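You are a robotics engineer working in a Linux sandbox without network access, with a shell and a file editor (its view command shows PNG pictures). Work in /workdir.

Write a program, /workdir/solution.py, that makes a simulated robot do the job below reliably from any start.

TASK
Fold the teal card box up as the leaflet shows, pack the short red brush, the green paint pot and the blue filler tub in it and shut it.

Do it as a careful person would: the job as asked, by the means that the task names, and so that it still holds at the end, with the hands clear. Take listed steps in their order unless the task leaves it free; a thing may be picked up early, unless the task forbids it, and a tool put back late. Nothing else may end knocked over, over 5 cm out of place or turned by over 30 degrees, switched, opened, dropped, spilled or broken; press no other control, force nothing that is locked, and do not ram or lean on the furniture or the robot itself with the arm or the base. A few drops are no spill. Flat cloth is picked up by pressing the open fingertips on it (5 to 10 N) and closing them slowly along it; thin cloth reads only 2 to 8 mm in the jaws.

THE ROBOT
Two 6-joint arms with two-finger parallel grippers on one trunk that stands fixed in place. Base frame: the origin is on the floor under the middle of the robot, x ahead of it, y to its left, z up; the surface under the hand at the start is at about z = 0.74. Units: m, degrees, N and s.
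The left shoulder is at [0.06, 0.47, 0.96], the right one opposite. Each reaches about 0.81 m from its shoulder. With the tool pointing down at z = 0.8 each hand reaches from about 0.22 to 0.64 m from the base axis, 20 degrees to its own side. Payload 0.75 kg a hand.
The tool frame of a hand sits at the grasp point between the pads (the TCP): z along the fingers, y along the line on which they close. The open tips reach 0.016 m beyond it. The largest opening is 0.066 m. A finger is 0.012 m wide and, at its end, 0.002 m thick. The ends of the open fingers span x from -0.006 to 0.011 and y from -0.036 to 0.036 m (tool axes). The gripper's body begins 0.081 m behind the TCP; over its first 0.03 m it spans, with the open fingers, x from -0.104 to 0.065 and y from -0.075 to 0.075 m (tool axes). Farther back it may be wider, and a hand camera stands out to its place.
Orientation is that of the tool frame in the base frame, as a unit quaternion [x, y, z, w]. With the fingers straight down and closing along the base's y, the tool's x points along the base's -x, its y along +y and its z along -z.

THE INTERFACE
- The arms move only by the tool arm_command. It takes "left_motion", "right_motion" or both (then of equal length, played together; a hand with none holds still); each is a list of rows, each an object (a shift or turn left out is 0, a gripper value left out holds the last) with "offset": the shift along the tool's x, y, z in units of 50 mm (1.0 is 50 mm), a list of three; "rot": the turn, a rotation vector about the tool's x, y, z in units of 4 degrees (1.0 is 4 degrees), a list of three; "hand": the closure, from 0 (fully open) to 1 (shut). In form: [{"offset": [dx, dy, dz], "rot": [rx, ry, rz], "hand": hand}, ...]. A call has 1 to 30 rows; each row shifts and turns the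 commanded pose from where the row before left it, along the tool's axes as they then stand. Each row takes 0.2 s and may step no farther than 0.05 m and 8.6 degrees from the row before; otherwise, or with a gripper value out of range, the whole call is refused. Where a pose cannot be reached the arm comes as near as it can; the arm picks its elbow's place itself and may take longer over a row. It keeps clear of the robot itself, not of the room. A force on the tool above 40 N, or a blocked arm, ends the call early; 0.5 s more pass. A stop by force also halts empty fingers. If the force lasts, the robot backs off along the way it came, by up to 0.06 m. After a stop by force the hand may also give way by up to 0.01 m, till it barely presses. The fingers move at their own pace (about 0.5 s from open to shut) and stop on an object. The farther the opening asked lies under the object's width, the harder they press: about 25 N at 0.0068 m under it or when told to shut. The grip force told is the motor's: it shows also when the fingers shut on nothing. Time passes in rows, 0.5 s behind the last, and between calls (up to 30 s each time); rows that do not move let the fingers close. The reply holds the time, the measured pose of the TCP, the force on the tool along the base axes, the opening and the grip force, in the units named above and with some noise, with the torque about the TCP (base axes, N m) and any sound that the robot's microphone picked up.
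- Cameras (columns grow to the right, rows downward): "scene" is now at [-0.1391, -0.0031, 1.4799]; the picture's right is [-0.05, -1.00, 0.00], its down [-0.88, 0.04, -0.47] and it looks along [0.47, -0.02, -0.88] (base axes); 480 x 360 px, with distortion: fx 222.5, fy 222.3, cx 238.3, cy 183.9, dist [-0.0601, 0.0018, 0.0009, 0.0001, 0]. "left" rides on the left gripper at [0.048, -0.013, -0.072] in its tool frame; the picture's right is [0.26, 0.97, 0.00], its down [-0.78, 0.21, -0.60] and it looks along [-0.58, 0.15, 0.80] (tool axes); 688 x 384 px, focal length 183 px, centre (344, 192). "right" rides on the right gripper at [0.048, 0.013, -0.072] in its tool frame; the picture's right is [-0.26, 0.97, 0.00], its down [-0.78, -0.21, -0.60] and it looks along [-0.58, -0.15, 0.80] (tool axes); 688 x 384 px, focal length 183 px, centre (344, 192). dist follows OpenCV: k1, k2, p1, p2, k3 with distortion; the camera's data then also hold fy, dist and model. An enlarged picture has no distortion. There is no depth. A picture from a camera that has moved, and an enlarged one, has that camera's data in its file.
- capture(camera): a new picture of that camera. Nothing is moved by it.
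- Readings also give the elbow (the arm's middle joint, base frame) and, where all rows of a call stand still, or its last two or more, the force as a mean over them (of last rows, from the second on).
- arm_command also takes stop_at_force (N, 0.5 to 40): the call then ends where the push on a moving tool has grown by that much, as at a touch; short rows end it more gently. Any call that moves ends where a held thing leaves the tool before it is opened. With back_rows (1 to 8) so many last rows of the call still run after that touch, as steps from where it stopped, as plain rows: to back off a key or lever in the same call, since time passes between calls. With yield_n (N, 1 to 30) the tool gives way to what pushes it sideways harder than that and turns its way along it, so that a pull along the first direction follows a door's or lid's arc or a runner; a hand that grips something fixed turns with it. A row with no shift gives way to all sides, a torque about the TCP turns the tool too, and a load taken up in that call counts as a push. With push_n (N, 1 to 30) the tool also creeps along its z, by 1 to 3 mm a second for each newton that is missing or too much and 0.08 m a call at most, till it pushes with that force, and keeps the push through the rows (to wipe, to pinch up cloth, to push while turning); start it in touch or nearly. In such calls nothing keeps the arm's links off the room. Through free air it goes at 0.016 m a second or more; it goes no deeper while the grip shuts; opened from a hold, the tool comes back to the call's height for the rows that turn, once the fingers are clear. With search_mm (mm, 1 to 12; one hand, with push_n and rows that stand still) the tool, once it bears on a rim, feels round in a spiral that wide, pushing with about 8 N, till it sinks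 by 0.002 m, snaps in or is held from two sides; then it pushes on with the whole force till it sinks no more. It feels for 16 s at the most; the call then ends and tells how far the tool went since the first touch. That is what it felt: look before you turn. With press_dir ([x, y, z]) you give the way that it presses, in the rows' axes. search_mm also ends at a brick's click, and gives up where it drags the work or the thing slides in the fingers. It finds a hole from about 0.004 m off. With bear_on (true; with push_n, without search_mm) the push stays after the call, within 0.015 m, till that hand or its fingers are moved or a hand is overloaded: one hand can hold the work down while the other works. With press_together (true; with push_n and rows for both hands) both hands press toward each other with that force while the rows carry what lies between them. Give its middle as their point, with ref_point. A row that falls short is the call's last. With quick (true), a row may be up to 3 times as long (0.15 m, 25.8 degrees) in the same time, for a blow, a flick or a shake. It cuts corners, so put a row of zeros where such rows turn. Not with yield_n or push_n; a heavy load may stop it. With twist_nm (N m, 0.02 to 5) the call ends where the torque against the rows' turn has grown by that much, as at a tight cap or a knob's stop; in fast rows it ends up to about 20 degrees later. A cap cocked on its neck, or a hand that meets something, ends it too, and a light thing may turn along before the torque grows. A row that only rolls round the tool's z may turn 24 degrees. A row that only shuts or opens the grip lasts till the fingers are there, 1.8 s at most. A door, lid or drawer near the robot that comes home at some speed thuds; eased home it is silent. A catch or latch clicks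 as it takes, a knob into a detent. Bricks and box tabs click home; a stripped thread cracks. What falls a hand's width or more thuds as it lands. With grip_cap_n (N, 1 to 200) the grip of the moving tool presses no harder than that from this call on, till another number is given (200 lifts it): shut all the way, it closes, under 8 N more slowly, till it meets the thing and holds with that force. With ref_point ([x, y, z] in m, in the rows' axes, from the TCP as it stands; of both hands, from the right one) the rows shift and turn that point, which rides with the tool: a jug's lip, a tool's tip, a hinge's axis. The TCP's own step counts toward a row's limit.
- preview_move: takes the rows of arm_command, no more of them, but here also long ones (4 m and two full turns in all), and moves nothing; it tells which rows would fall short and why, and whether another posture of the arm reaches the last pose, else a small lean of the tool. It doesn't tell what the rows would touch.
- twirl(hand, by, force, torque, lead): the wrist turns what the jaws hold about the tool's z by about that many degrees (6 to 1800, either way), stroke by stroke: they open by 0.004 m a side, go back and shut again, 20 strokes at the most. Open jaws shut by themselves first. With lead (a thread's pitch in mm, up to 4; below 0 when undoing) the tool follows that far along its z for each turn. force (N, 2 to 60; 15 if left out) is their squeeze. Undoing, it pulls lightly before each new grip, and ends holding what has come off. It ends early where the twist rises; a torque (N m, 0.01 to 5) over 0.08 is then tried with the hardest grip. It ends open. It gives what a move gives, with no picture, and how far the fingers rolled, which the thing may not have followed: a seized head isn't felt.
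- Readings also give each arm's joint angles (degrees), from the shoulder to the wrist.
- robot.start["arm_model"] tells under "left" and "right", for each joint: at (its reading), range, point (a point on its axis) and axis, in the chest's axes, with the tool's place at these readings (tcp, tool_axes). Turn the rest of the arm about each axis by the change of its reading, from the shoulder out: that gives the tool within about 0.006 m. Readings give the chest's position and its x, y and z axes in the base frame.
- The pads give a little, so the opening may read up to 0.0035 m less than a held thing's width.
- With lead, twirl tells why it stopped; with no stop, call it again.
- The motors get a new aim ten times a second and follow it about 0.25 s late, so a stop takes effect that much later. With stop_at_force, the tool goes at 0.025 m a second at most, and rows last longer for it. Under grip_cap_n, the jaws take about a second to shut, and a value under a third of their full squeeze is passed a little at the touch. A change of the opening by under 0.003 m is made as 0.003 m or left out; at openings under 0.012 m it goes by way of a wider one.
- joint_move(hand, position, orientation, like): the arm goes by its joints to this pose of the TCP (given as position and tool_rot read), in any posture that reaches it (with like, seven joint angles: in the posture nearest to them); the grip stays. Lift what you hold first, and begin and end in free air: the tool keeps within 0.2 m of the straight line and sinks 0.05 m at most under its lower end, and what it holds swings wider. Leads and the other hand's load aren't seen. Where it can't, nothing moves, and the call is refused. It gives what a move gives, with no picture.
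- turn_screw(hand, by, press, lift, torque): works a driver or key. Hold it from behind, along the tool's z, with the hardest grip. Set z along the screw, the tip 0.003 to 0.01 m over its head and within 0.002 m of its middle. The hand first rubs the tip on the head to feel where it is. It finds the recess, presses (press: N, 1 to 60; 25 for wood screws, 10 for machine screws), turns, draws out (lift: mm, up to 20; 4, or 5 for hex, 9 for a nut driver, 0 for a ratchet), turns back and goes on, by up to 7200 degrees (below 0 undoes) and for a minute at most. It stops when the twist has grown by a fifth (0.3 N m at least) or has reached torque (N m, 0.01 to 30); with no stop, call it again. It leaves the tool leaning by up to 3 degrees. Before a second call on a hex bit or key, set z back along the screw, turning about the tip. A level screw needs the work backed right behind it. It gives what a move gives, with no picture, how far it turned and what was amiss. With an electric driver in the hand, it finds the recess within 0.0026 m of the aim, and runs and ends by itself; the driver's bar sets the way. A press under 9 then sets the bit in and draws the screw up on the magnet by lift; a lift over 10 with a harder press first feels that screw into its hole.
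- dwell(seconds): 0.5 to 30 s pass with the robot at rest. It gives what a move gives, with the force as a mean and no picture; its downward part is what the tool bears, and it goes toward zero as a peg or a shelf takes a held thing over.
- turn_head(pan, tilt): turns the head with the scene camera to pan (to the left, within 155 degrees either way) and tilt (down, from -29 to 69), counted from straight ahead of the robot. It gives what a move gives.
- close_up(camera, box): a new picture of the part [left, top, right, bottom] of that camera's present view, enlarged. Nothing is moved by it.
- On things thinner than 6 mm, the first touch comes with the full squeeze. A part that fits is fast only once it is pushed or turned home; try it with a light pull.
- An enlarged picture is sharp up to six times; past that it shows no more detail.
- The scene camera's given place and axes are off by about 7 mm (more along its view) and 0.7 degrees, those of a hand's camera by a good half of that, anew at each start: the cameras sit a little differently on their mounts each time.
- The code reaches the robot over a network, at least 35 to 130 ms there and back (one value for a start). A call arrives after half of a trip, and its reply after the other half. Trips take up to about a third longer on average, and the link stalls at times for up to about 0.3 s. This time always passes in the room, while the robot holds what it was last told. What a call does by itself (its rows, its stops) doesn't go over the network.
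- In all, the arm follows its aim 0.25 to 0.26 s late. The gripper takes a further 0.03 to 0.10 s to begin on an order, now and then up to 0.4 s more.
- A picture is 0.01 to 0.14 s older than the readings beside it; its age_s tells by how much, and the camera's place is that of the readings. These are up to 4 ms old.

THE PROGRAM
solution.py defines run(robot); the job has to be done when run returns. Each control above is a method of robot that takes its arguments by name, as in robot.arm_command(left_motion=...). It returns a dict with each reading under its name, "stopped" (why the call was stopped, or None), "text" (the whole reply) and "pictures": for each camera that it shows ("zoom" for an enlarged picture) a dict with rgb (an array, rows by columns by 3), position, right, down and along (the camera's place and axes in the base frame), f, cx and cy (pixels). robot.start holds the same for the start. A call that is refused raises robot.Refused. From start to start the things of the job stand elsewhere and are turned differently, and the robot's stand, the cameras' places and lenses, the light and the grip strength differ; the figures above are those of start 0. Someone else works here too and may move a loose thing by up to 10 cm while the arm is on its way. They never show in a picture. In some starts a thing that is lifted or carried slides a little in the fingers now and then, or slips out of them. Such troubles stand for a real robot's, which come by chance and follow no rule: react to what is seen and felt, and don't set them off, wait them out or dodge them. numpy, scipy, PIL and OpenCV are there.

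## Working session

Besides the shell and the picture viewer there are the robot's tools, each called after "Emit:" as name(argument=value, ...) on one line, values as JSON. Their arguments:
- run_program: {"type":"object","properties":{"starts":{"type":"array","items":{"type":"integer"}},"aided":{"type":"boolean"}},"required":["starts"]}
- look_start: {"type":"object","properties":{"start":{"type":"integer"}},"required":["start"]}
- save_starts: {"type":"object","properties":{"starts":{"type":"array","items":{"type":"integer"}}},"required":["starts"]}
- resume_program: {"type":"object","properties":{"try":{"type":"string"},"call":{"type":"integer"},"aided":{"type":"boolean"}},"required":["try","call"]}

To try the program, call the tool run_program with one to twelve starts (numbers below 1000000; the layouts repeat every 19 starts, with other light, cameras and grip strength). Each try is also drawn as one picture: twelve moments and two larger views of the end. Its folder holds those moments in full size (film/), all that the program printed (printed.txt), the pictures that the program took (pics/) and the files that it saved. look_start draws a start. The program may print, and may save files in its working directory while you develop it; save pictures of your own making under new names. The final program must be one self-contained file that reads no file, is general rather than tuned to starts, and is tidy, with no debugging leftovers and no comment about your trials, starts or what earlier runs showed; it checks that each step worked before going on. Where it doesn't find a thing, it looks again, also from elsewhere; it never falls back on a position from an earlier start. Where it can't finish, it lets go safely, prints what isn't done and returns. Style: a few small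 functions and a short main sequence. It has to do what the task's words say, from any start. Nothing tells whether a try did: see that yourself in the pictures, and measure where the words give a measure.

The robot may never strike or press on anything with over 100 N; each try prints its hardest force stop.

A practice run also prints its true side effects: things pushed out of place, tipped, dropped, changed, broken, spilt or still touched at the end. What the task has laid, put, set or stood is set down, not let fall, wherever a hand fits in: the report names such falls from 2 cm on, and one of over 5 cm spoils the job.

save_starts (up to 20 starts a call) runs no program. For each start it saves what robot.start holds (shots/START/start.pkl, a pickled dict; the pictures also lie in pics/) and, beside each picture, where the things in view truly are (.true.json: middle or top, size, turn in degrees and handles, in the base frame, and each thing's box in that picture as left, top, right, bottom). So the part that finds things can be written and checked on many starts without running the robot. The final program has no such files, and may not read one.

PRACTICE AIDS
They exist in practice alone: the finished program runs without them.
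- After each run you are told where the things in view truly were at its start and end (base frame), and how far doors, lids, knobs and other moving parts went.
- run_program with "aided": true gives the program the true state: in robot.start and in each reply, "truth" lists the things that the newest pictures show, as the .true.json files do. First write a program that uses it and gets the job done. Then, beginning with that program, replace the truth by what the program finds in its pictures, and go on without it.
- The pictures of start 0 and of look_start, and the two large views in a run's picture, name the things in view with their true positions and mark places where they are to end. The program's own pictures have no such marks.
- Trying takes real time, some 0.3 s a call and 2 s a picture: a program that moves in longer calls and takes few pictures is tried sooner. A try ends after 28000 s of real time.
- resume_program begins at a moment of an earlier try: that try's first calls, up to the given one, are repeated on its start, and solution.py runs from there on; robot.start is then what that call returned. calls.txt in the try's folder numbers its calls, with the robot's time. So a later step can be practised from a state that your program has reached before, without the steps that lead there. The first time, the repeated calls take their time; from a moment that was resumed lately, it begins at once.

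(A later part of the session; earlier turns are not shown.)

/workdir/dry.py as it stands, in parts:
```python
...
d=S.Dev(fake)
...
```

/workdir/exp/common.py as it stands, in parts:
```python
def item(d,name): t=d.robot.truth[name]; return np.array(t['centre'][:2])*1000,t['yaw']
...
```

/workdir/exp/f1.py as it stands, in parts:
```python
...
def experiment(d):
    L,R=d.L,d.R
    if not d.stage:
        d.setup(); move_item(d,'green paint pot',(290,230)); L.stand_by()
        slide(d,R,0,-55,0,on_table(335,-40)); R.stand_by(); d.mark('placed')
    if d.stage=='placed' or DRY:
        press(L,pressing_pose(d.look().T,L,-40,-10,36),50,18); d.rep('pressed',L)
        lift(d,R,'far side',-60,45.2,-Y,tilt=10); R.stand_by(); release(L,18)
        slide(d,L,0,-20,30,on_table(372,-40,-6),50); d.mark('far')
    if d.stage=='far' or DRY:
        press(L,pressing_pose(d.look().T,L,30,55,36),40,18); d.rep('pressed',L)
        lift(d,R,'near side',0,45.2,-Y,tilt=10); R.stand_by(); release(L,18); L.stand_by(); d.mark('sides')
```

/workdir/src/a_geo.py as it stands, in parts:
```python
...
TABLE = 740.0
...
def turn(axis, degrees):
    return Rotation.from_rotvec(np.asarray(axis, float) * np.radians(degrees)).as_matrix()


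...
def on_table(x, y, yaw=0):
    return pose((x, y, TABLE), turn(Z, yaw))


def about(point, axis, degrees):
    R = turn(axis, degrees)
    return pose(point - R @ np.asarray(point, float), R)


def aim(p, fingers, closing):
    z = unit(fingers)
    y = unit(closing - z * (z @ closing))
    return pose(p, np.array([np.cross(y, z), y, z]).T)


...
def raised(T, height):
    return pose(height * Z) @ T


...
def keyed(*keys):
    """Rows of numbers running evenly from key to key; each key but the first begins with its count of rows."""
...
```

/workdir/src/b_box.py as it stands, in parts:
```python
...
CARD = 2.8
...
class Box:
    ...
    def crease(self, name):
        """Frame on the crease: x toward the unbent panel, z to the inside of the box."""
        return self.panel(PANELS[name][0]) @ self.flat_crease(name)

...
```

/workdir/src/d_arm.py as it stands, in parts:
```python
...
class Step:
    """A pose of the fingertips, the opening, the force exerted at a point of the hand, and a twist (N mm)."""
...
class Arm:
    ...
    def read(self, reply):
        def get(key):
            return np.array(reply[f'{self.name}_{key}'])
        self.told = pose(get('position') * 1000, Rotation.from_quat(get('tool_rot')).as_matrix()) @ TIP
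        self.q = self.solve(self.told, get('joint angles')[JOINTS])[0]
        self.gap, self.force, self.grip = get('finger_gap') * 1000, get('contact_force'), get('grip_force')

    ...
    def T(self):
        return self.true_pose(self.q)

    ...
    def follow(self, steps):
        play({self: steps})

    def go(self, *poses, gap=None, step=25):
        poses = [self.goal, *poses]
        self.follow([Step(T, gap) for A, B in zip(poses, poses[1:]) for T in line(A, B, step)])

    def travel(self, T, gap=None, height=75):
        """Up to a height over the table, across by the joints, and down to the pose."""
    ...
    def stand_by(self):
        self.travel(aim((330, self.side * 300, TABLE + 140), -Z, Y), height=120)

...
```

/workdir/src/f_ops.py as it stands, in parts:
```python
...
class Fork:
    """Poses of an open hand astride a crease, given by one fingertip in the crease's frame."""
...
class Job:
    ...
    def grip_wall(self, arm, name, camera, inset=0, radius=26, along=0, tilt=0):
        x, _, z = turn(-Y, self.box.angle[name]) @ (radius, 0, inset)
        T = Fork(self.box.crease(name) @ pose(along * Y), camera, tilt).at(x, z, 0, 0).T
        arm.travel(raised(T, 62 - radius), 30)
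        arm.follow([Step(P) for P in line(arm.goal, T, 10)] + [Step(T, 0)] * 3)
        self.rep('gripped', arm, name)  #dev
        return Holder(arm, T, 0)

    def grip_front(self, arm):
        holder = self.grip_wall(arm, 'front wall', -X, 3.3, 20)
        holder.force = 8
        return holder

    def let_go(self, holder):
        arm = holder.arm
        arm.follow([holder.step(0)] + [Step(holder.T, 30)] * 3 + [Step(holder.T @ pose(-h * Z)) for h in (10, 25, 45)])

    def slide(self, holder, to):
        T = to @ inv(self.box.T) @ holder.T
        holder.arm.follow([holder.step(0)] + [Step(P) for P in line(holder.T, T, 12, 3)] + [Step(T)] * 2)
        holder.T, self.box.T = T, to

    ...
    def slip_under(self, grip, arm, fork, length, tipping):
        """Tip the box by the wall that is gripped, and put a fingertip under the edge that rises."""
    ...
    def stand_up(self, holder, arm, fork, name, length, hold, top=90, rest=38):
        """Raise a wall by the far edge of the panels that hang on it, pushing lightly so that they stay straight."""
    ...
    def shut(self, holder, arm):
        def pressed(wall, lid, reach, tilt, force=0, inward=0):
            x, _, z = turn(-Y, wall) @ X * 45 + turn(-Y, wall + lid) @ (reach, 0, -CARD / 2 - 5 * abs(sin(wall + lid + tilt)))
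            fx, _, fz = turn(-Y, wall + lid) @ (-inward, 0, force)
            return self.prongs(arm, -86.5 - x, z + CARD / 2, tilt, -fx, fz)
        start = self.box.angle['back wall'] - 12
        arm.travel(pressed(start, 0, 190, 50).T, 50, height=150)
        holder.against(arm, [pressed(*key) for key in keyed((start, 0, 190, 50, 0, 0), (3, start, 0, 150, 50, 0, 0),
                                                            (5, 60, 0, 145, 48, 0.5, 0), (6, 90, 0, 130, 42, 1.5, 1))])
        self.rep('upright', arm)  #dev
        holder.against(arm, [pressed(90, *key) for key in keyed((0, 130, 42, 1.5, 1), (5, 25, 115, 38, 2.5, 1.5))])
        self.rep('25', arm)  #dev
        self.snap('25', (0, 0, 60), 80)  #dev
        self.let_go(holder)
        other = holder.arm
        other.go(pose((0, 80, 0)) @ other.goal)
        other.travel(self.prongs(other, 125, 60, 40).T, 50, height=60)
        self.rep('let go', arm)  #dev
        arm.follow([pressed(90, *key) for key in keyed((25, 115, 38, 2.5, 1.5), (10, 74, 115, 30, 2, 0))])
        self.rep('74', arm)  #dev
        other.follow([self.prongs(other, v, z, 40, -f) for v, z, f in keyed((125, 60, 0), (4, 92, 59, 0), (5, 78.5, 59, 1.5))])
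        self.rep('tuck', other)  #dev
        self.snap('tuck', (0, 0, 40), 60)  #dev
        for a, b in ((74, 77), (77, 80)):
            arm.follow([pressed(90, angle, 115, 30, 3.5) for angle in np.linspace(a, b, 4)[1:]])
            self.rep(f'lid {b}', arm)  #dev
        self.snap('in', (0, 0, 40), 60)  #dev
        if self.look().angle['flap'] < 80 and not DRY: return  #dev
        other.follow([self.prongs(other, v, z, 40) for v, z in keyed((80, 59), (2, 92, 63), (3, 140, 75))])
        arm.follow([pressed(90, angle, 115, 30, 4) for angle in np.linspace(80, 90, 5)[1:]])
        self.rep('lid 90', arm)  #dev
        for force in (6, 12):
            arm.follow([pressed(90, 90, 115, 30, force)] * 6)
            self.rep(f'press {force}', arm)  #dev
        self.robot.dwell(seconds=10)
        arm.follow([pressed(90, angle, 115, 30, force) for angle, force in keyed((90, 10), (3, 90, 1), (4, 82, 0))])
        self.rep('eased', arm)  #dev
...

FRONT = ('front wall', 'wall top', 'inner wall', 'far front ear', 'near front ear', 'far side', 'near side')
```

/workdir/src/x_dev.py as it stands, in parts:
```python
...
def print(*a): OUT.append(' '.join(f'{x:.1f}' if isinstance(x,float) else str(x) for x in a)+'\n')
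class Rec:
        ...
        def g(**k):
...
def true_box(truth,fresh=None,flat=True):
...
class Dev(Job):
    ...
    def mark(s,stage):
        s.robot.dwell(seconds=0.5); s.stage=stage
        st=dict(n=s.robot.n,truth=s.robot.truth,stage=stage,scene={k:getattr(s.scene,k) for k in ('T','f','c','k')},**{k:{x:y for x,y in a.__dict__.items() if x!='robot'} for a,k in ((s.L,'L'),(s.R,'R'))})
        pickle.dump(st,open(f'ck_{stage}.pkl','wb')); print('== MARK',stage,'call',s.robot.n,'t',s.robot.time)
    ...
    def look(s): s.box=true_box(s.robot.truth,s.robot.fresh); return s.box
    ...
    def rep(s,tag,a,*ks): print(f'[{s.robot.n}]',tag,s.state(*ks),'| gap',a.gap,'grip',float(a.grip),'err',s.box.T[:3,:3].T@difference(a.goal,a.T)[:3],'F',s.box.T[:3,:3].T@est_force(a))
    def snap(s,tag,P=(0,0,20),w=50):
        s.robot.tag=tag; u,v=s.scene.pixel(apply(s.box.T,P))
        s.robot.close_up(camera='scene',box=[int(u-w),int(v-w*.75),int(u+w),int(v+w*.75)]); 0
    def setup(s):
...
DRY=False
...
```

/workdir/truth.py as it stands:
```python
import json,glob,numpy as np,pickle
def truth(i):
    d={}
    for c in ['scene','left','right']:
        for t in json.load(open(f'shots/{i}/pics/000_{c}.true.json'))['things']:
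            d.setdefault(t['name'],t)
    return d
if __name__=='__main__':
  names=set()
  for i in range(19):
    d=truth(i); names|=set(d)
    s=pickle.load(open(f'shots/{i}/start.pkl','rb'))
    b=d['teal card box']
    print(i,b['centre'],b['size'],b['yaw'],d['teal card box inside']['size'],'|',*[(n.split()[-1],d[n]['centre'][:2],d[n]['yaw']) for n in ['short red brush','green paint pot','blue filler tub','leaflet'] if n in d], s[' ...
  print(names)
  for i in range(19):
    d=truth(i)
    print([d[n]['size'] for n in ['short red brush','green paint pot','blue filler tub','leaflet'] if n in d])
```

```bash
cd /workdir && ./o | sed -E 's/ (F|T|I|fS|nS|fF|nF)=[0-9]+\??//g' | cut -c1-200 | tail -n +7; ./v last 3 0.8 25 tuck in end
```

```text
[249] stand box [362.4   1.5   0.2] [-0.3  0.1  0.3] B=90 L=11 FL=95 fB=90 fW=94 nB=90? nW=91 | gap 61.9 grip 0.4 err [-1.3  1.9  0.7] F [ 1.3  2.5 -1.1]
[251] held box [362.4   1.5   0.4] [-0.5  0.   0.3] B=90 L=11 FL=95 fB=90 fW=94 nB=90? nW=91 | gap 61.9 grip 0.4 err [-1.3  1.9  0.7] F [ 1.3  2.5 -1.1]
[252] rest box [362.4   1.4  -0.1] [-0.2  0.   0.3] B=41? FL=95 fB=88 fW=94 nB=90 nW=91 | gap 61.7 grip 0.0 err [-1.3  0.1 -0.5] F [ 1.3  0.8 -0.4]
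== MARK back call 256 t 622.1
[256] back box [362.4   1.3  -0.1] [-0.1  0.   0.3] B=41? FL=95 fB=88 fW=94 nB=90 nW=91 | gap 30.4 grip 0.0 err [ 0.1  0.2 -2.2] F [-1.   0.8  1.4]
[258] gripped box [360.8   1.    0.2] [ 0.  -0.   0.6] | gap 2.0 grip 25.1 err [-1.3  1.7 -2.4] F [-1.8  2.1  1.7]
[260] upright box [360.8   1.2   0.3] [-0.1  0.2  0.6] B=87 L=6 FL=95 fB=89 fW=94 nB=90 nW=91 | gap 49.9 grip 0.1 err [-2.5  2.3 -0.2] F [ 0.9  1.  -0.2]
[261] 25 box [360.9   1.3  -0.1] [-0.  -0.1  0.6] B=91 L=26 FL=95 fB=90 fW=94 nB=90 nW=91 | gap 49.9 grip 0.2 err [-0.7  0.4 -2.1] F [-1.3 -0.7 -0.5]
[265] let go box [360.5 123.8  -0.2] [-0.1  0.   0.3] B=59 L=10 FL=95 fB=88? fW=94 nB=90 nW=91 | gap 49.9 grip 0.2 err [-0.7  0.4 -2.1] F [-1.3 -0.7 -0.5]
[266] 74 box [361.8 186.9   0.1] [-0.1 -0.   2. ] B=51 L=14 FL=118 fB=88 fW=94 nB=90 nW=91 | gap 49.9 grip 0.0 err [5.9 0.4 5.1] F [-2.3 -1.2 -1.9]
[267] tuck box [360.1 197.7  -0.1] [-0.1 -0.1  1.2] B=50 L=10 FL=115 fB=88 fW=94 nB=90 nW=91 | gap 49.9 grip 0.1 err [-1.2 -1.7 -0.8] F [-1.9  2.5  4.2]
[269] lid 77 box [360.4 204.4  -0.1] [-0.1 -0.   1. ] B=47 L=12 FL=119 fB=88 fW=94 nB=90 nW=91 | gap 49.9 grip 0.0 err [1.3 0.6 0.5] F [-2.5 -2.9  2.5]
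[270] lid 80 box [361.4 211.3  -0. ] [-0.1  0.1  0.9] B=40 L=16 FL=121 fB=88 fW=94 nB=90 nW=91 | gap 49.9 grip 0.0 err [ 1.6 -0.1  0.2] F [-2.1 -2.3 -0.5]
   ~~~~~~~~~~^^^
  File "solution.py", line 841, in experiment
    d.shut(g,R); d.snap('end',(0,0,40),60)
    ~~~~~~^^^^^
  File "solution.py", line 730, in shut
    arm.follow([pressed(90, angle, 115, 30, 4) for angle in np.linspace(80, 90, 5)[1:]])
    ~~~~~~~~~~^^^^^^^^^^^^^^^^^^^^^^^^^^^^^^^^^^^^^^^^^^^^^^^^^^^^^^^^^^^^^^^^^^^^^^^^^^
  File "solution.py", line 361, in follow
    play({self: steps})
    ~~~~^^^^^^^^^^^^^^^
  File "solution.py", line 442, in play
    plan = [[(arm.command_for(step), step.gap) for arm, step in zip(arms, steps)] for steps in zip(*paths.values())]
              ~~~~~~~~~~~~~~~^^^^^^
  File "solution.py", line 342, in command_for
    q = self.joints_for(step.T, self.aimed)
  File "solution.py", line 305, in joints_for
    raise Trouble(f'the {self.name} hand cannot reach {T[:3, 3].round()}')
<run_path>.Trouble: the right hand cannot reach [361. 238. 805.]

runs/037_start0 3
```

View /workdir/pics/m.png

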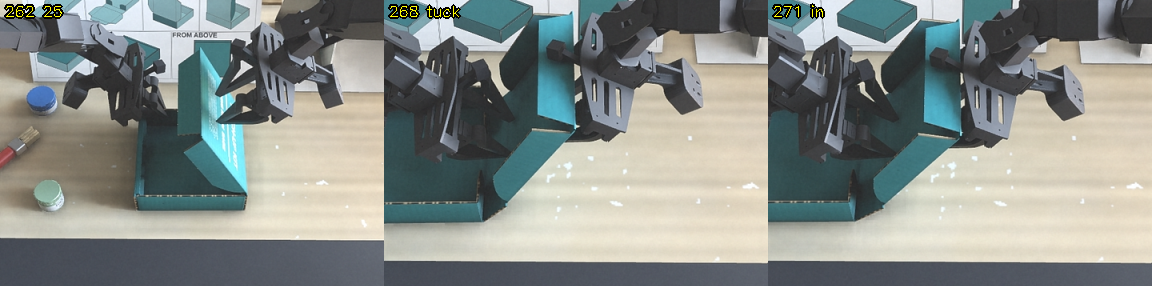

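```bash
cd /workdir && python3 - <<'E'
s=open('src/f_ops.py').read()
s=s.replace("keyed((0, 130, 42, 1.5, 1), (5, 25, 115, 38, 2.5, 1.5))])","keyed((0, 130, 42, 1.5, 1), (7, 36, 115, 38, 2.5, 2))])").replace("keyed((25, 115, 38, 2.5, 1.5), (10, 74,","keyed((36, 115, 38, 2.5, 2), (8, 74,")
s=s.replace("        if self.look().angle['flap'] < 80 and not DRY: return  #dev\n","        if not DRY and true_box(self.robot.truth).angle['flap'] < 80: return  #dev\n")
s=s.replace("        self.rep('let go', arm)  #dev\n","        self.rep('let go', arm)  #dev\n        self.box.T = self.box.T if DRY else true_box(self.robot.truth, self.robot.fresh).T  #dev\n")
open('src/f_ops.py','w').write(s)
E
cat > exp/f12.py <<'E'
def pack(d,name,u,v,z):
    L=d.L; p,yaw=item(d,name); yaw=(yaw+90)%180-90 if 'brush' in name else 0
    G=aim((*p,TABLE+z),-Z,turn(Z,yaw)@Y); P=d.box.T@aim((u,v,z+CARD+0.5),-Z,Y)
    L.travel(raised(G,45),66,height=70); L.go(G,step=12); L.follow([Step(G,0)]*4); d.rep('grip',L,'-'); w=L.gap
    L.travel(raised(P,8),height=z+56); L.go(P,step=4); L.follow([Step(P,min(66,w+14))]*3); L.go(raised(P,60)); print(item(d,name))
def experiment(d):
    L,R=d.L,d.R
    if DRY: d.setup(); d.box.T=on_table(363,84,0); d.box.angle.update({n:90 for n in d.box.angle if n not in ('lid','back wall')})
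    if d.stage!='packed':
        d.look(); g=d.grip_front(L); d.slide(g,on_table(360,0)); d.rep('slid',L); d.look()
        fork=Fork(d.box.crease('back wall'),-X)
        d.slip_under(g,R,fork,210,about((0,88,0),-X,4.5)); d.stand_up(g,R,fork,'back wall',210,8,98,55); R.stand_by(); d.let_go(g); d.look()
        pack(d,'short red brush',0,-42,4); pack(d,'blue filler tub',36,16,8); pack(d,'green paint pot',-36,16,8); L.stand_by()
        d.snap('packed',(0,-50,50),80); d.mark('packed')
    d.look(); d.rep('back',L); g=d.grip_wall(L,'far side',-Y,0,30,46,-30); g.force=8
    d.shut(g,R); d.snap('end',(0,0,40),60)
E
./mk f12 && ./dry.py 0 | cut -c1-200 | tail -n +5; ./mk f12 034 flap
```

```text
  !! left travel:375/pack:839 reach=4 q [59. 67. 33.  0. 80. 59.]
  !! left go:365/pack:839 reach=7 q [59. 68. 33.  0. 79. 59.]
  !! left pack:839 reach=7 q [59. 68. 33.  0. 79. 59.]
  !! left go:365/pack:839 reach=3 q [59. 64. 29.  0. 87. 59.]
(array([380., 311.]), -38.0)
  !! left travel:375/pack:838 reach=3 q [25. 36. 86.  0. 58. 25.]
  !! left go:365/pack:838 maxx=2 q [25. 41. 87.  0. 52. 25.]
  !! left pack:838 maxx=2 q [25. 41. 87.  0. 52. 25.]
  !! left travel:375/pack:839 maxx=2 q [53. 57. 53.  0. 71. 53.]
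(array([491., 271.]), 42.0)
(array([413., 160.]), 0.0)
== mark packed t 128.3
 time 192
034_start0 call 237
```

Emit:
resume_program(try="034_start0", call=237, aided=true)

```text
start 0: the program ran to its end; ended at 729 s after 65 calls; force stops 0; side effects: kit box lid is still touched; picture: runs/038_start0/film.png
truly, at the start (base frame, m): teal card box middle [0.324, -0.05, 0.741], turned -160.0 degrees; short red brush middle [0.38, 0.311, 0.748], turned -38.0 degrees; teal card box inside top [0.325, -0.051, 0.743], turned -160.0 degrees; green paint pot middle [0.413, 0.16, 0.757], turned 0.0 degrees; blue filler tub middle [0.491, 0.271, 0.754], turned 42.0 degrees; teal card box left front ear middle [0.388, 0.093, 0.742], turned to -0.0 degrees (shut 90.0, open 0.0); teal card box inner wall middle [0.269, 0.101, 0.742], turned to -0.0 degrees (shut 90.0, open 0.0); teal card box wall top middle [0.278, 0.077, 0.742], turned to -0.0 degrees (shut 90.0, open 0.0); teal card box right side middle [0.222, -0.087, 0.741], turned to 0.0 degrees (shut 90.0, open 0.0); leaflet middle [0.644, 0.089, 0.873], turned -90.0 degrees; teal card box front wall middle [0.287, 0.053, 0.742], turned to 0.0 degrees (shut 90.0, open 0.0); teal card box back wall middle [0.362, -0.152, 0.741], turned to 0.0 degrees (shut 90.0, open 0.0); teal card box right front ear middle [0.183, 0.018, 0.742], turned to 0.0 degrees (shut 90.0, open 0.0); teal card box right back ear middle [0.259, -0.189, 0.741], turned to 0.0 degrees (shut 90.0, open 0.0); teal card box left side middle [0.427, -0.012, 0.741], turned to 0.0 degrees (shut 90.0, open 0.0); teal card box left back ear middle [0.464, -0.114, 0.742], turned to 0.0 degrees (shut 90.0, open 0.0)
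truly, at the end (base frame, m): teal card box middle [0.36, 0.003, 0.741], turned -179.0 degrees; short red brush middle [0.363, -0.04, 0.751], turned 1.0 degrees; green paint pot middle [0.325, 0.017, 0.76], turned 1.0 degrees; blue filler tub middle [0.399, 0.018, 0.757], turned 43.0 degrees; teal card box lid middle [0.361, -0.039, 0.843], turned to 59.9 degrees (shut 90.0, open 0.0); teal card box lid flap middle [0.36, 0.029, 0.888], turned to 95.1 degrees (shut 90.0, open 0.0); teal card box wall top middle [0.359, 0.086, 0.787], turned to 80.6 degrees (shut 90.0, open 0.0); teal card box front wall middle [0.359, 0.089, 0.764], turned to 89.4 degrees (shut 90.0, open 0.0); teal card box inner wall middle [0.359, 0.082, 0.765], turned to 98.4 degrees (shut 90.0, open 0.0); teal card box right lid wing middle [0.279, -0.026, 0.833], turned to 90.9 degrees (shut 90.0, open 0.0); teal card box left lid wing middle [0.442, -0.023, 0.833], turned to 93.6 degrees (shut 90.0, open 0.0); teal card box back wall middle [0.362, -0.09, 0.763], turned to 74.3 degrees (shut 90.0, open 0.0); teal card box left back ear middle [0.423, -0.08, 0.764], turned to 88.6 degrees (shut 90.0, open 0.0); teal card box right side middle [0.274, 0.001, 0.764], turned to 89.9 degrees (shut 90.0, open 0.0); teal card box left side middle [0.447, 0.004, 0.764], turned to 90.1 degrees (shut 90.0, open 0.0); leaflet middle [0.644, 0.089, 0.873], turned -90.0 degrees
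truly, parts that move: teal card box left front ear turns from 90 (shut) to 0 (open) degrees: -0 at the start, -0 to -0 on the way, -0 at the end; teal card box inner wall turns from 90 (shut) to 0 (open) degrees: -0 at the start, -0 to 100.3 on the way, 98.4 at the end; teal card box wall top turns from 90 (shut) to 0 (open) degrees: -0 at the start, -0 to 80.7 on the way, 80.6 at the end; teal card box right side turns from 90 (shut) to 0 (open) degrees: 0 at the start, 0 to 90 on the way, 89.9 at the end; teal card box front wall turns from 90 (shut) to 0 (open) degrees: 0 at the start, 0 to 90.5 on the way, 89.4 at the end; teal card box back wall turns from 90 (shut) to 0 (open) degrees: 0 at the start, -1.6 to 90.6 on the way, 74.3 at the end; teal card box right front ear turns from 90 (shut) to 0 (open) degrees: 0 at the start, 0 to 0 on the way, 0 at the end; teal card box right back ear turns from 90 (shut) to 0 (open) degrees: 0 at the start, 0 to 90.1 on the way, 88.6 at the end
```

```bash
cd /workdir && ./o | sed -E 's/ (F|T|I|fS|nS|fF|nF)=[0-9]+\??//g' | cut -c1-200 | tail -n +9; ./v last 3 0.8 packed 25 tuck in end
```

```text
[252] rest box [361.8   1.7  -0.1] [-0.2  0.   0.6] B=41? FL=95 fB=88 fW=94 nB=90 nW=91 | gap 61.7 grip 0.0 err [-1.4  0.3 -0.3] F [-3.5 -4.   6.5]
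[257] grip box [361.9   1.6  -0.2] [-0.  -0.1  0.6]  | gap 19.6 grip 25.4 err [ 2.3  2.3 -1.7] F [-5.2  1.1  9.6]
(array([364., -41.]), 1.0)
[264] grip box [361.9   1.6  -0.2] [-0.  -0.   0.6]  | gap 48.8 grip 24.7 err [-0.   2.9 -2.4] F [-3.2  0.4  5.6]
(array([399.,  16.]), 42.0)
[271] grip box [361.9   1.6  -0.3] [-0.1  0.1  0.6]  | gap 40.9 grip 25.2 err [ 1.1  0.6 -1.9] F [-2.3  3.6 10. ]
(array([326.,  16.]), 1.0)
== MARK packed call 278 t 664.8
[278] back box [361.9   1.6  -0.3] [-0.1 -0.   0.6] B=41 FL=95 fB=88 fW=94 nB=90 nW=91 | gap 54.7 grip 0.2 err [ 0.9  1.1 -1. ] F [-1.3  0.1  2.3]
[280] gripped box [360.4   1.1  -0.2] [-0.1 -0.1  0.8] | gap 2.0 grip 25.4 err [-1.  -1.9 -0.8] F [-3.6  5.1  2.8]
[282] upright box [360.2   1.3  -0.3] [-0.1 -0.1  0.7] B=87 L=6 FL=95 fB=89 fW=94 nB=90 nW=91 | gap 49.9 grip 0.0 err [-3.5  1.5 -0.8] F [-2.5 -3.5  3.7]
[283] 25 box [360.2   1.1  -0.2] [-0.1 -0.   0.7] B=91 L=37 FL=95 fB=90 fW=94 nB=90 nW=91 | gap 49.9 grip 0.6 err [-1.4  0.8 -2.4] F [-1.8 -2.6  3.2]
[287] let go box [360.2   1.4  -0.2] [-0.1 -0.   0.7] B=91 L=38 FL=95 fB=90 fW=94 nB=90 nW=91 | gap 49.9 grip 0.6 err [-1.4  0.8 -2.4] F [-1.8 -2.6  3.2]
[288] 74 box [360.4   2.4  -0.2] [-0.1  0.   1. ] B=91 L=75 FL=95 fB=90? fW=94 nB=90 nW=91 | gap 49.9 grip 0.0 err [-0.1 -1.  -1.8] F [-0.   0.7 -0.3]
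[289] tuck box [360.4   2.4  -0.2] [-0.1  0.   1. ] B=90 L=75 FL=109 fB=90? fW=94 nB=90 nW=91 | gap 49.9 grip 0.1 err [ 0.6 -0.8 -1. ] F [-2.6  2.5  7.8]
[291] lid 77 box [360.4   2.5  -0.2] [-0.1  0.   1. ] B=90 L=79 FL=112 fB=90? fW=94 nB=90 nW=91 | gap 49.9 grip 0.0 err [-0.3 -1.  -2.3] F [-1.6 -1.6  1.9]
[292] lid 80 box [360.4   2.5  -0.2] [-0.1  0.   1. ] B=89 L=83 FL=120 fB=90? fW=94 nB=90 nW=91 | gap 49.7 grip 0.0 err [-0.2 -1.4 -2.6] F [-1.7 -2.   1.3]
[295] lid 90 box [360.4   2.3  -0.2] [-0.1  0.   1. ] B=90 L=92 FL=95 fB=90? fW=94 nB=90 nW=91 | gap 49.7 grip 0.1 err [-0.5 -0.8 -2.7] F [-2.2 -4.  -2.1]
[296] press 6 box [360.4   2.3  -0.2] [-0.1  0.   1. ] B=90 L=92 FL=95 fB=90? fW=94 nB=90 nW=91 | gap 49.9 grip 0.1 err [-0.5 -0.5 -3. ] F [-0.6 -0.9 -1.7]
[297] press 12 box [360.4   2.3  -0.2] [-0.1  0.   1. ] B=90 L=92 FL=95 fB=90? fW=94 nB=90 nW=91 | gap 49.9 grip 0.4 err [-0.2 -0.3 -3.5] F [-2.  -3.3 -4.5]
[299] eased box [360.4   2.5  -0.2] [-0.1  0.   1. ] B=87 L=85 FL=95 fB=90? fW=94 nB=90 nW=91 | gap 49.7 grip 0.1 err [-1.2  1.6  1.1] F [-0.5 -1.5  3.3]
[300] free box [360.4   2.4  -0.2] [-0.1  0.   1. ] B=75 L=60 FL=95 fB=89 fW=94 nB=89 nW=91 | gap 49.9 grip 0.2 err [-0.3  1.  -1. ] F [-1.8 -2.8  7.4]
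[301] later box [360.4   2.5  -0.2] [-0.1  0.1  1. ] B=74 L=60 FL=95 fB=89 fW=94 nB=89 nW=91 | gap 49.9 grip 0.2 err [-0.3  1.  -1. ] F [-1.8 -2.8  7.4]
runs/038_start0 6
```

View /workdir/pics/m.png

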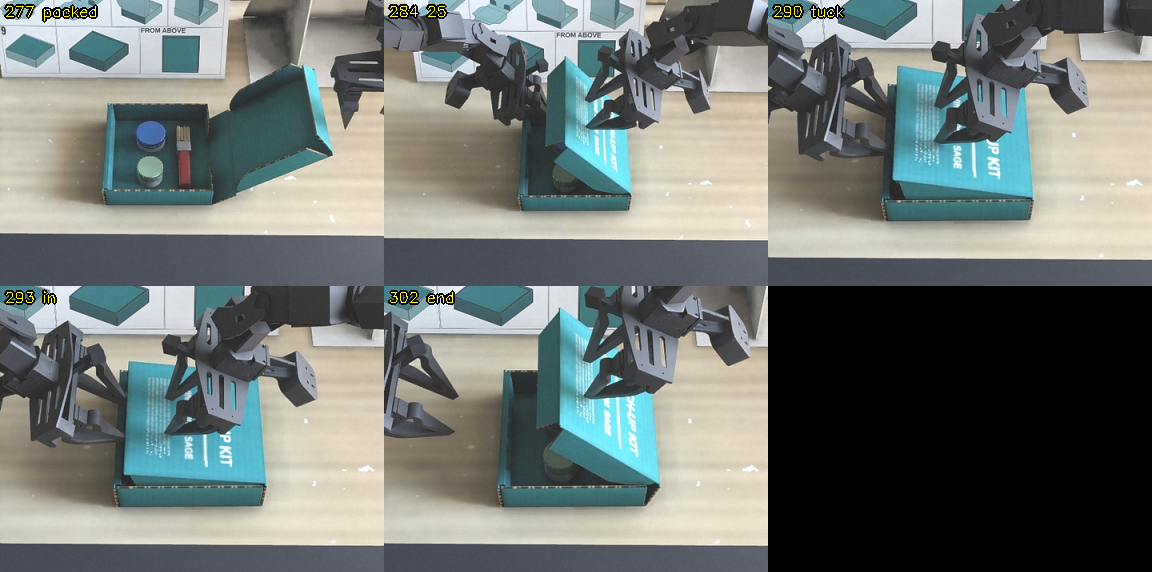

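```bash
cd /workdir && ls && wc -l src/* exp/* && cat mk o v && cat src/a_geo.py src/b_box.py
```

```text
__pycache__
an1.py
an10.py
an11.py
an2.py
an3.py
an4.py
an5.py
an6.py
an7.py
an8.py
an9.py
dev.py
dry.py
exp
geo.py
kin.py
lib.py
mk
mont.py
o
old
pics
rect.py
runs
shots
solution.py
src
srch.py
start0
truth.py
v
vis.py
  106 src/a_geo.py
   57 src/b_box.py
   85 src/c_vis.py
  222 src/d_arm.py
  275 src/f_ops.py
   84 src/x_dev.py
    5 exp/common.py
   37 exp/e1.py
   38 exp/e10.py
   40 exp/e11.py
   41 exp/e12.py
   16 exp/e13.py
   13 exp/e2.py
   18 exp/e3.py
   26 exp/e4.py
   22 exp/e5.py
   33 exp/e6.py
   19 exp/e7.py
   26 exp/e8.py
   41 exp/e9.py
   46 exp/f1.py
    8 exp/f10.py
   14 exp/f11.py
   16 exp/f12.py
   10 exp/f2.py
   19 exp/f3.py
   18 exp/f4.py
    9 exp/f5.py
   17 exp/f6.py
    8 exp/f7.py
   26 exp/f8.py
   11 exp/f9.py
   17 exp/p1.py
   46 exp/t.py
 1469 total
#!/usr/bin/env python3
import sys,glob,base64,zlib,pickle,py_compile
s=''.join(open(f).read() for f in sorted(glob.glob('/workdir/src/*.py')))+open('/workdir/exp/common.py').read()+open(f'/workdir/exp/{sys.argv[1]}.py').read()
r=None
if len(sys.argv)>2:
    f=sorted(glob.glob(f'/workdir/runs/{sys.argv[2]}*/ck_{sys.argv[3]}.pkl'))[-1]; b=open(f,'rb').read(); r=base64.b64encode(zlib.compress(b)).decode(); print(f.split('/')[-2],'call',pickle.loads(b)['n'])
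open('/workdir/solution.py','w').write(s+f'\nRESUME={r!r}\n'); py_compile.compile('/workdir/solution.py',doraise=True)
#!/bin/bash
cat $(ls -d runs/* | tail -1)/out.txt
#!/usr/bin/env python3
# v run cols scale callnumbers/tags...
import sys,glob,os,pickle,cv2,numpy as np
def pictures(run):
    st,log=pickle.load(open(run+'/log.pkl','rb'))
    fs=sorted([f for f in glob.glob(run+'/pics/*.png') if not os.path.basename(f).startswith('000')],key=lambda f:int(os.path.basename(f).split('_')[0]))
    ls=[l for l in log if l[1] in('capture','close_up')]
    return list(zip(ls,fs[len(fs)-len(ls):]))
def find(r): return sorted(glob.glob('runs/*'))[-1] if r=='last' else sorted(glob.glob(f'runs/{r}*'))[-1]
if __name__=='__main__':
    run=find(sys.argv[1]); cols,scale=int(sys.argv[2]),float(sys.argv[3]); sel=sys.argv[4:]; T=[]
    for (n,f,k,d),fn in pictures(run):
        cam='z' if f=='close_up' else k['camera'][0]
        if any(s in(str(n),d['tag'],d['tag']+':'+cam,cam,'all') for s in sel):
            i=cv2.imread(fn); i=cv2.resize(i,None,fx=scale,fy=scale,interpolation=cv2.INTER_AREA)
            for c,w in((0,3),((0,255,255),1)): cv2.putText(i,f"{n} {d['tag']}",(4,16),0,.5,c,w)
            T.append(i)
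    h,w=max(i.shape[0] for i in T),max(i.shape[1] for i in T); T=[np.pad(i,((0,h-i.shape[0]),(0,w-i.shape[1]),(0,0))) for i in T]
    while len(T)%cols: T.append(T[0]*0)
    cv2.imwrite('pics/m.png',np.vstack([np.hstack(T[i:i+cols]) for i in range(0,len(T),cols)])); print(run,len(T))
import cv2
import numpy as np
from scipy.ndimage import map_coordinates
from scipy.optimize import least_squares
from scipy.spatial.transform import Rotation


class Trouble(Exception):
    """A move or a step did not come off."""


# ---------------------------------------------------------------- geometry (mm, degrees)

TABLE = 740.0
X, Y, Z = np.eye(3)


def cos(degrees):
    return np.cos(np.radians(degrees))


def sin(degrees):
    return np.sin(np.radians(degrees))


def unit(v):
    return np.asarray(v, float) / np.linalg.norm(v, axis=-1, keepdims=True)


def heading(v):
    return np.degrees(np.arctan2(v[1], v[0]))


def turn(axis, degrees):
    return Rotation.from_rotvec(np.asarray(axis, float) * np.radians(degrees)).as_matrix()


def rotvec(R):
    return Rotation.from_matrix(R).as_rotvec(degrees=True)


def orthonormal(R):
    U, _, V = np.linalg.svd(R)
    return U @ V


def pose(p=(0, 0, 0), R=np.eye(3)):
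    T = np.eye(4)
    T[:3, :3], T[:3, 3] = R, p
    return T


def on_table(x, y, yaw=0):
    return pose((x, y, TABLE), turn(Z, yaw))


def about(point, axis, degrees):
    R = turn(axis, degrees)
    return pose(point - R @ np.asarray(point, float), R)


def aim(p, fingers, closing):
    z = unit(fingers)
    y = unit(closing - z * (z @ closing))
    return pose(p, np.array([np.cross(y, z), y, z]).T)


def inv(T):
    return pose(-T[:3, :3].T @ T[:3, 3], T[:3, :3].T)


def apply(T, P):
    return np.asarray(P, float) @ T[:3, :3].T + T[:3, 3]


def nudge(x):
    return pose(x[:3], turn(x[3:6], 1))


def raised(T, height):
    return pose(height * Z) @ T


def difference(A, B):
    return np.r_[B[:3, 3] - A[:3, 3], rotvec(B[:3, :3] @ A[:3, :3].T)]


def between(A, B, t):
    d = difference(A, B) * t
    return pose(A[:3, 3] + d[:3], turn(d[3:], 1) @ A[:3, :3])


def line(A, B, step, swing=6):
    d = difference(A, B)
    n = int(max(np.linalg.norm(d[:3]) / step, np.linalg.norm(d[3:]) / swing)) + 1
    return [between(A, B, (i + 1) / n) for i in range(n)]


def keyed(*keys):
    """Rows of numbers running evenly from key to key; each key but the first begins with its count of rows."""
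    rows = [np.array(keys[0], float)]
    for count, *key in keys[1:]:
        rows += list(np.linspace(rows[-1], key, count + 1)[1:])
    return rows


# ---------------------------------------------------------------- the box

CARD = 2.8
FAR, NEAR = 'far', 'near'


def panels():
    """Each panel's parent, a point on its crease, the way it extends from there, and its outline in the flat blank."""
    def mirrored(half):
        return half + [(-u, v) for u, v in half[::-1]]

    table = {
        'base': (None, None, None, mirrored([(86.5, 86.5), (86.5, -86.5)])),
        'front wall': ('base', (0, 86.5), (0, 1), mirrored([(88, 131.8), (88, 86.5)])),
        'wall top': ('front wall', (0, 131.8), (0, 1), mirrored([(84, 138.5), (84, 131.8)])),
        'inner wall': ('wall top', (0, 138.5), (0, 1), mirrored(
            [(29.5, 183.5), (31, 186.5), (63.5, 186.5), (65, 183.5), (81.3, 183.5), (84, 138.5)])),
        'back wall': ('base', (0, -86.5), (0, -1), mirrored([(86, -86.5), (86, -131.4)])),
        'lid': ('back wall', (0, -131.4), (0, -1), mirrored([(82.2, -131.4), (82.2, -295)])),
        'flap': ('lid', (0, -295), (0, -1), mirrored([(77, -295), (65.2, -331.5)]))}
    for where, s in (FAR, 1), (NEAR, -1):
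        for name, parent, (u, v), (du, dv), outline in [
                ('side', 'base', (86.5, 0), (1, 0), [(86.5, 85), (131.7, 85), (131.7, -84.5), (86.5, -84.5)]),
                ('front ear', f'{where} side', (86.5, 83.3), (0, 1),
                 [(89.5, 144), (120, 144), (130, 124), (130, 83.3), (89.5, 83.3)]),
                ('back ear', f'{where} side', (86.5, -83), (0, -1),
                 [(89.5, -83), (130, -83), (130, -117), (120, -136), (89.5, -136)]),
                ('wing', 'lid', (81.9, -213), (1, 0),
                 [(81.9, -138), (95, -143.5), (105, -156), (118.6, -179), (118.6, -274), (81.9, -288)])]:
            table[f'{where} {name}'] = parent, (s * u, v), (s * du, dv), [(s * a, b) for a, b in outline][::s]
    return table


PANELS = panels()


class Box:
    """Where the blank lies and how far each crease is bent."""

    def __init__(self, T):
        self.T, self.angle = T, dict.fromkeys(list(PANELS)[1:], 0.0)

    @staticmethod
    def flat_crease(name):
        _, point, way, _ = PANELS[name]
        return pose((*point, CARD / 2), turn(Z, heading(way)))

    def crease(self, name):
        """Frame on the crease: x toward the unbent panel, z to the inside of the box."""
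        return self.panel(PANELS[name][0]) @ self.flat_crease(name)

    def panel(self, name):
        if name == 'base':
            return self.T
        return self.crease(name) @ pose(R=turn(-Y, self.angle[name])) @ inv(self.flat_crease(name))
```

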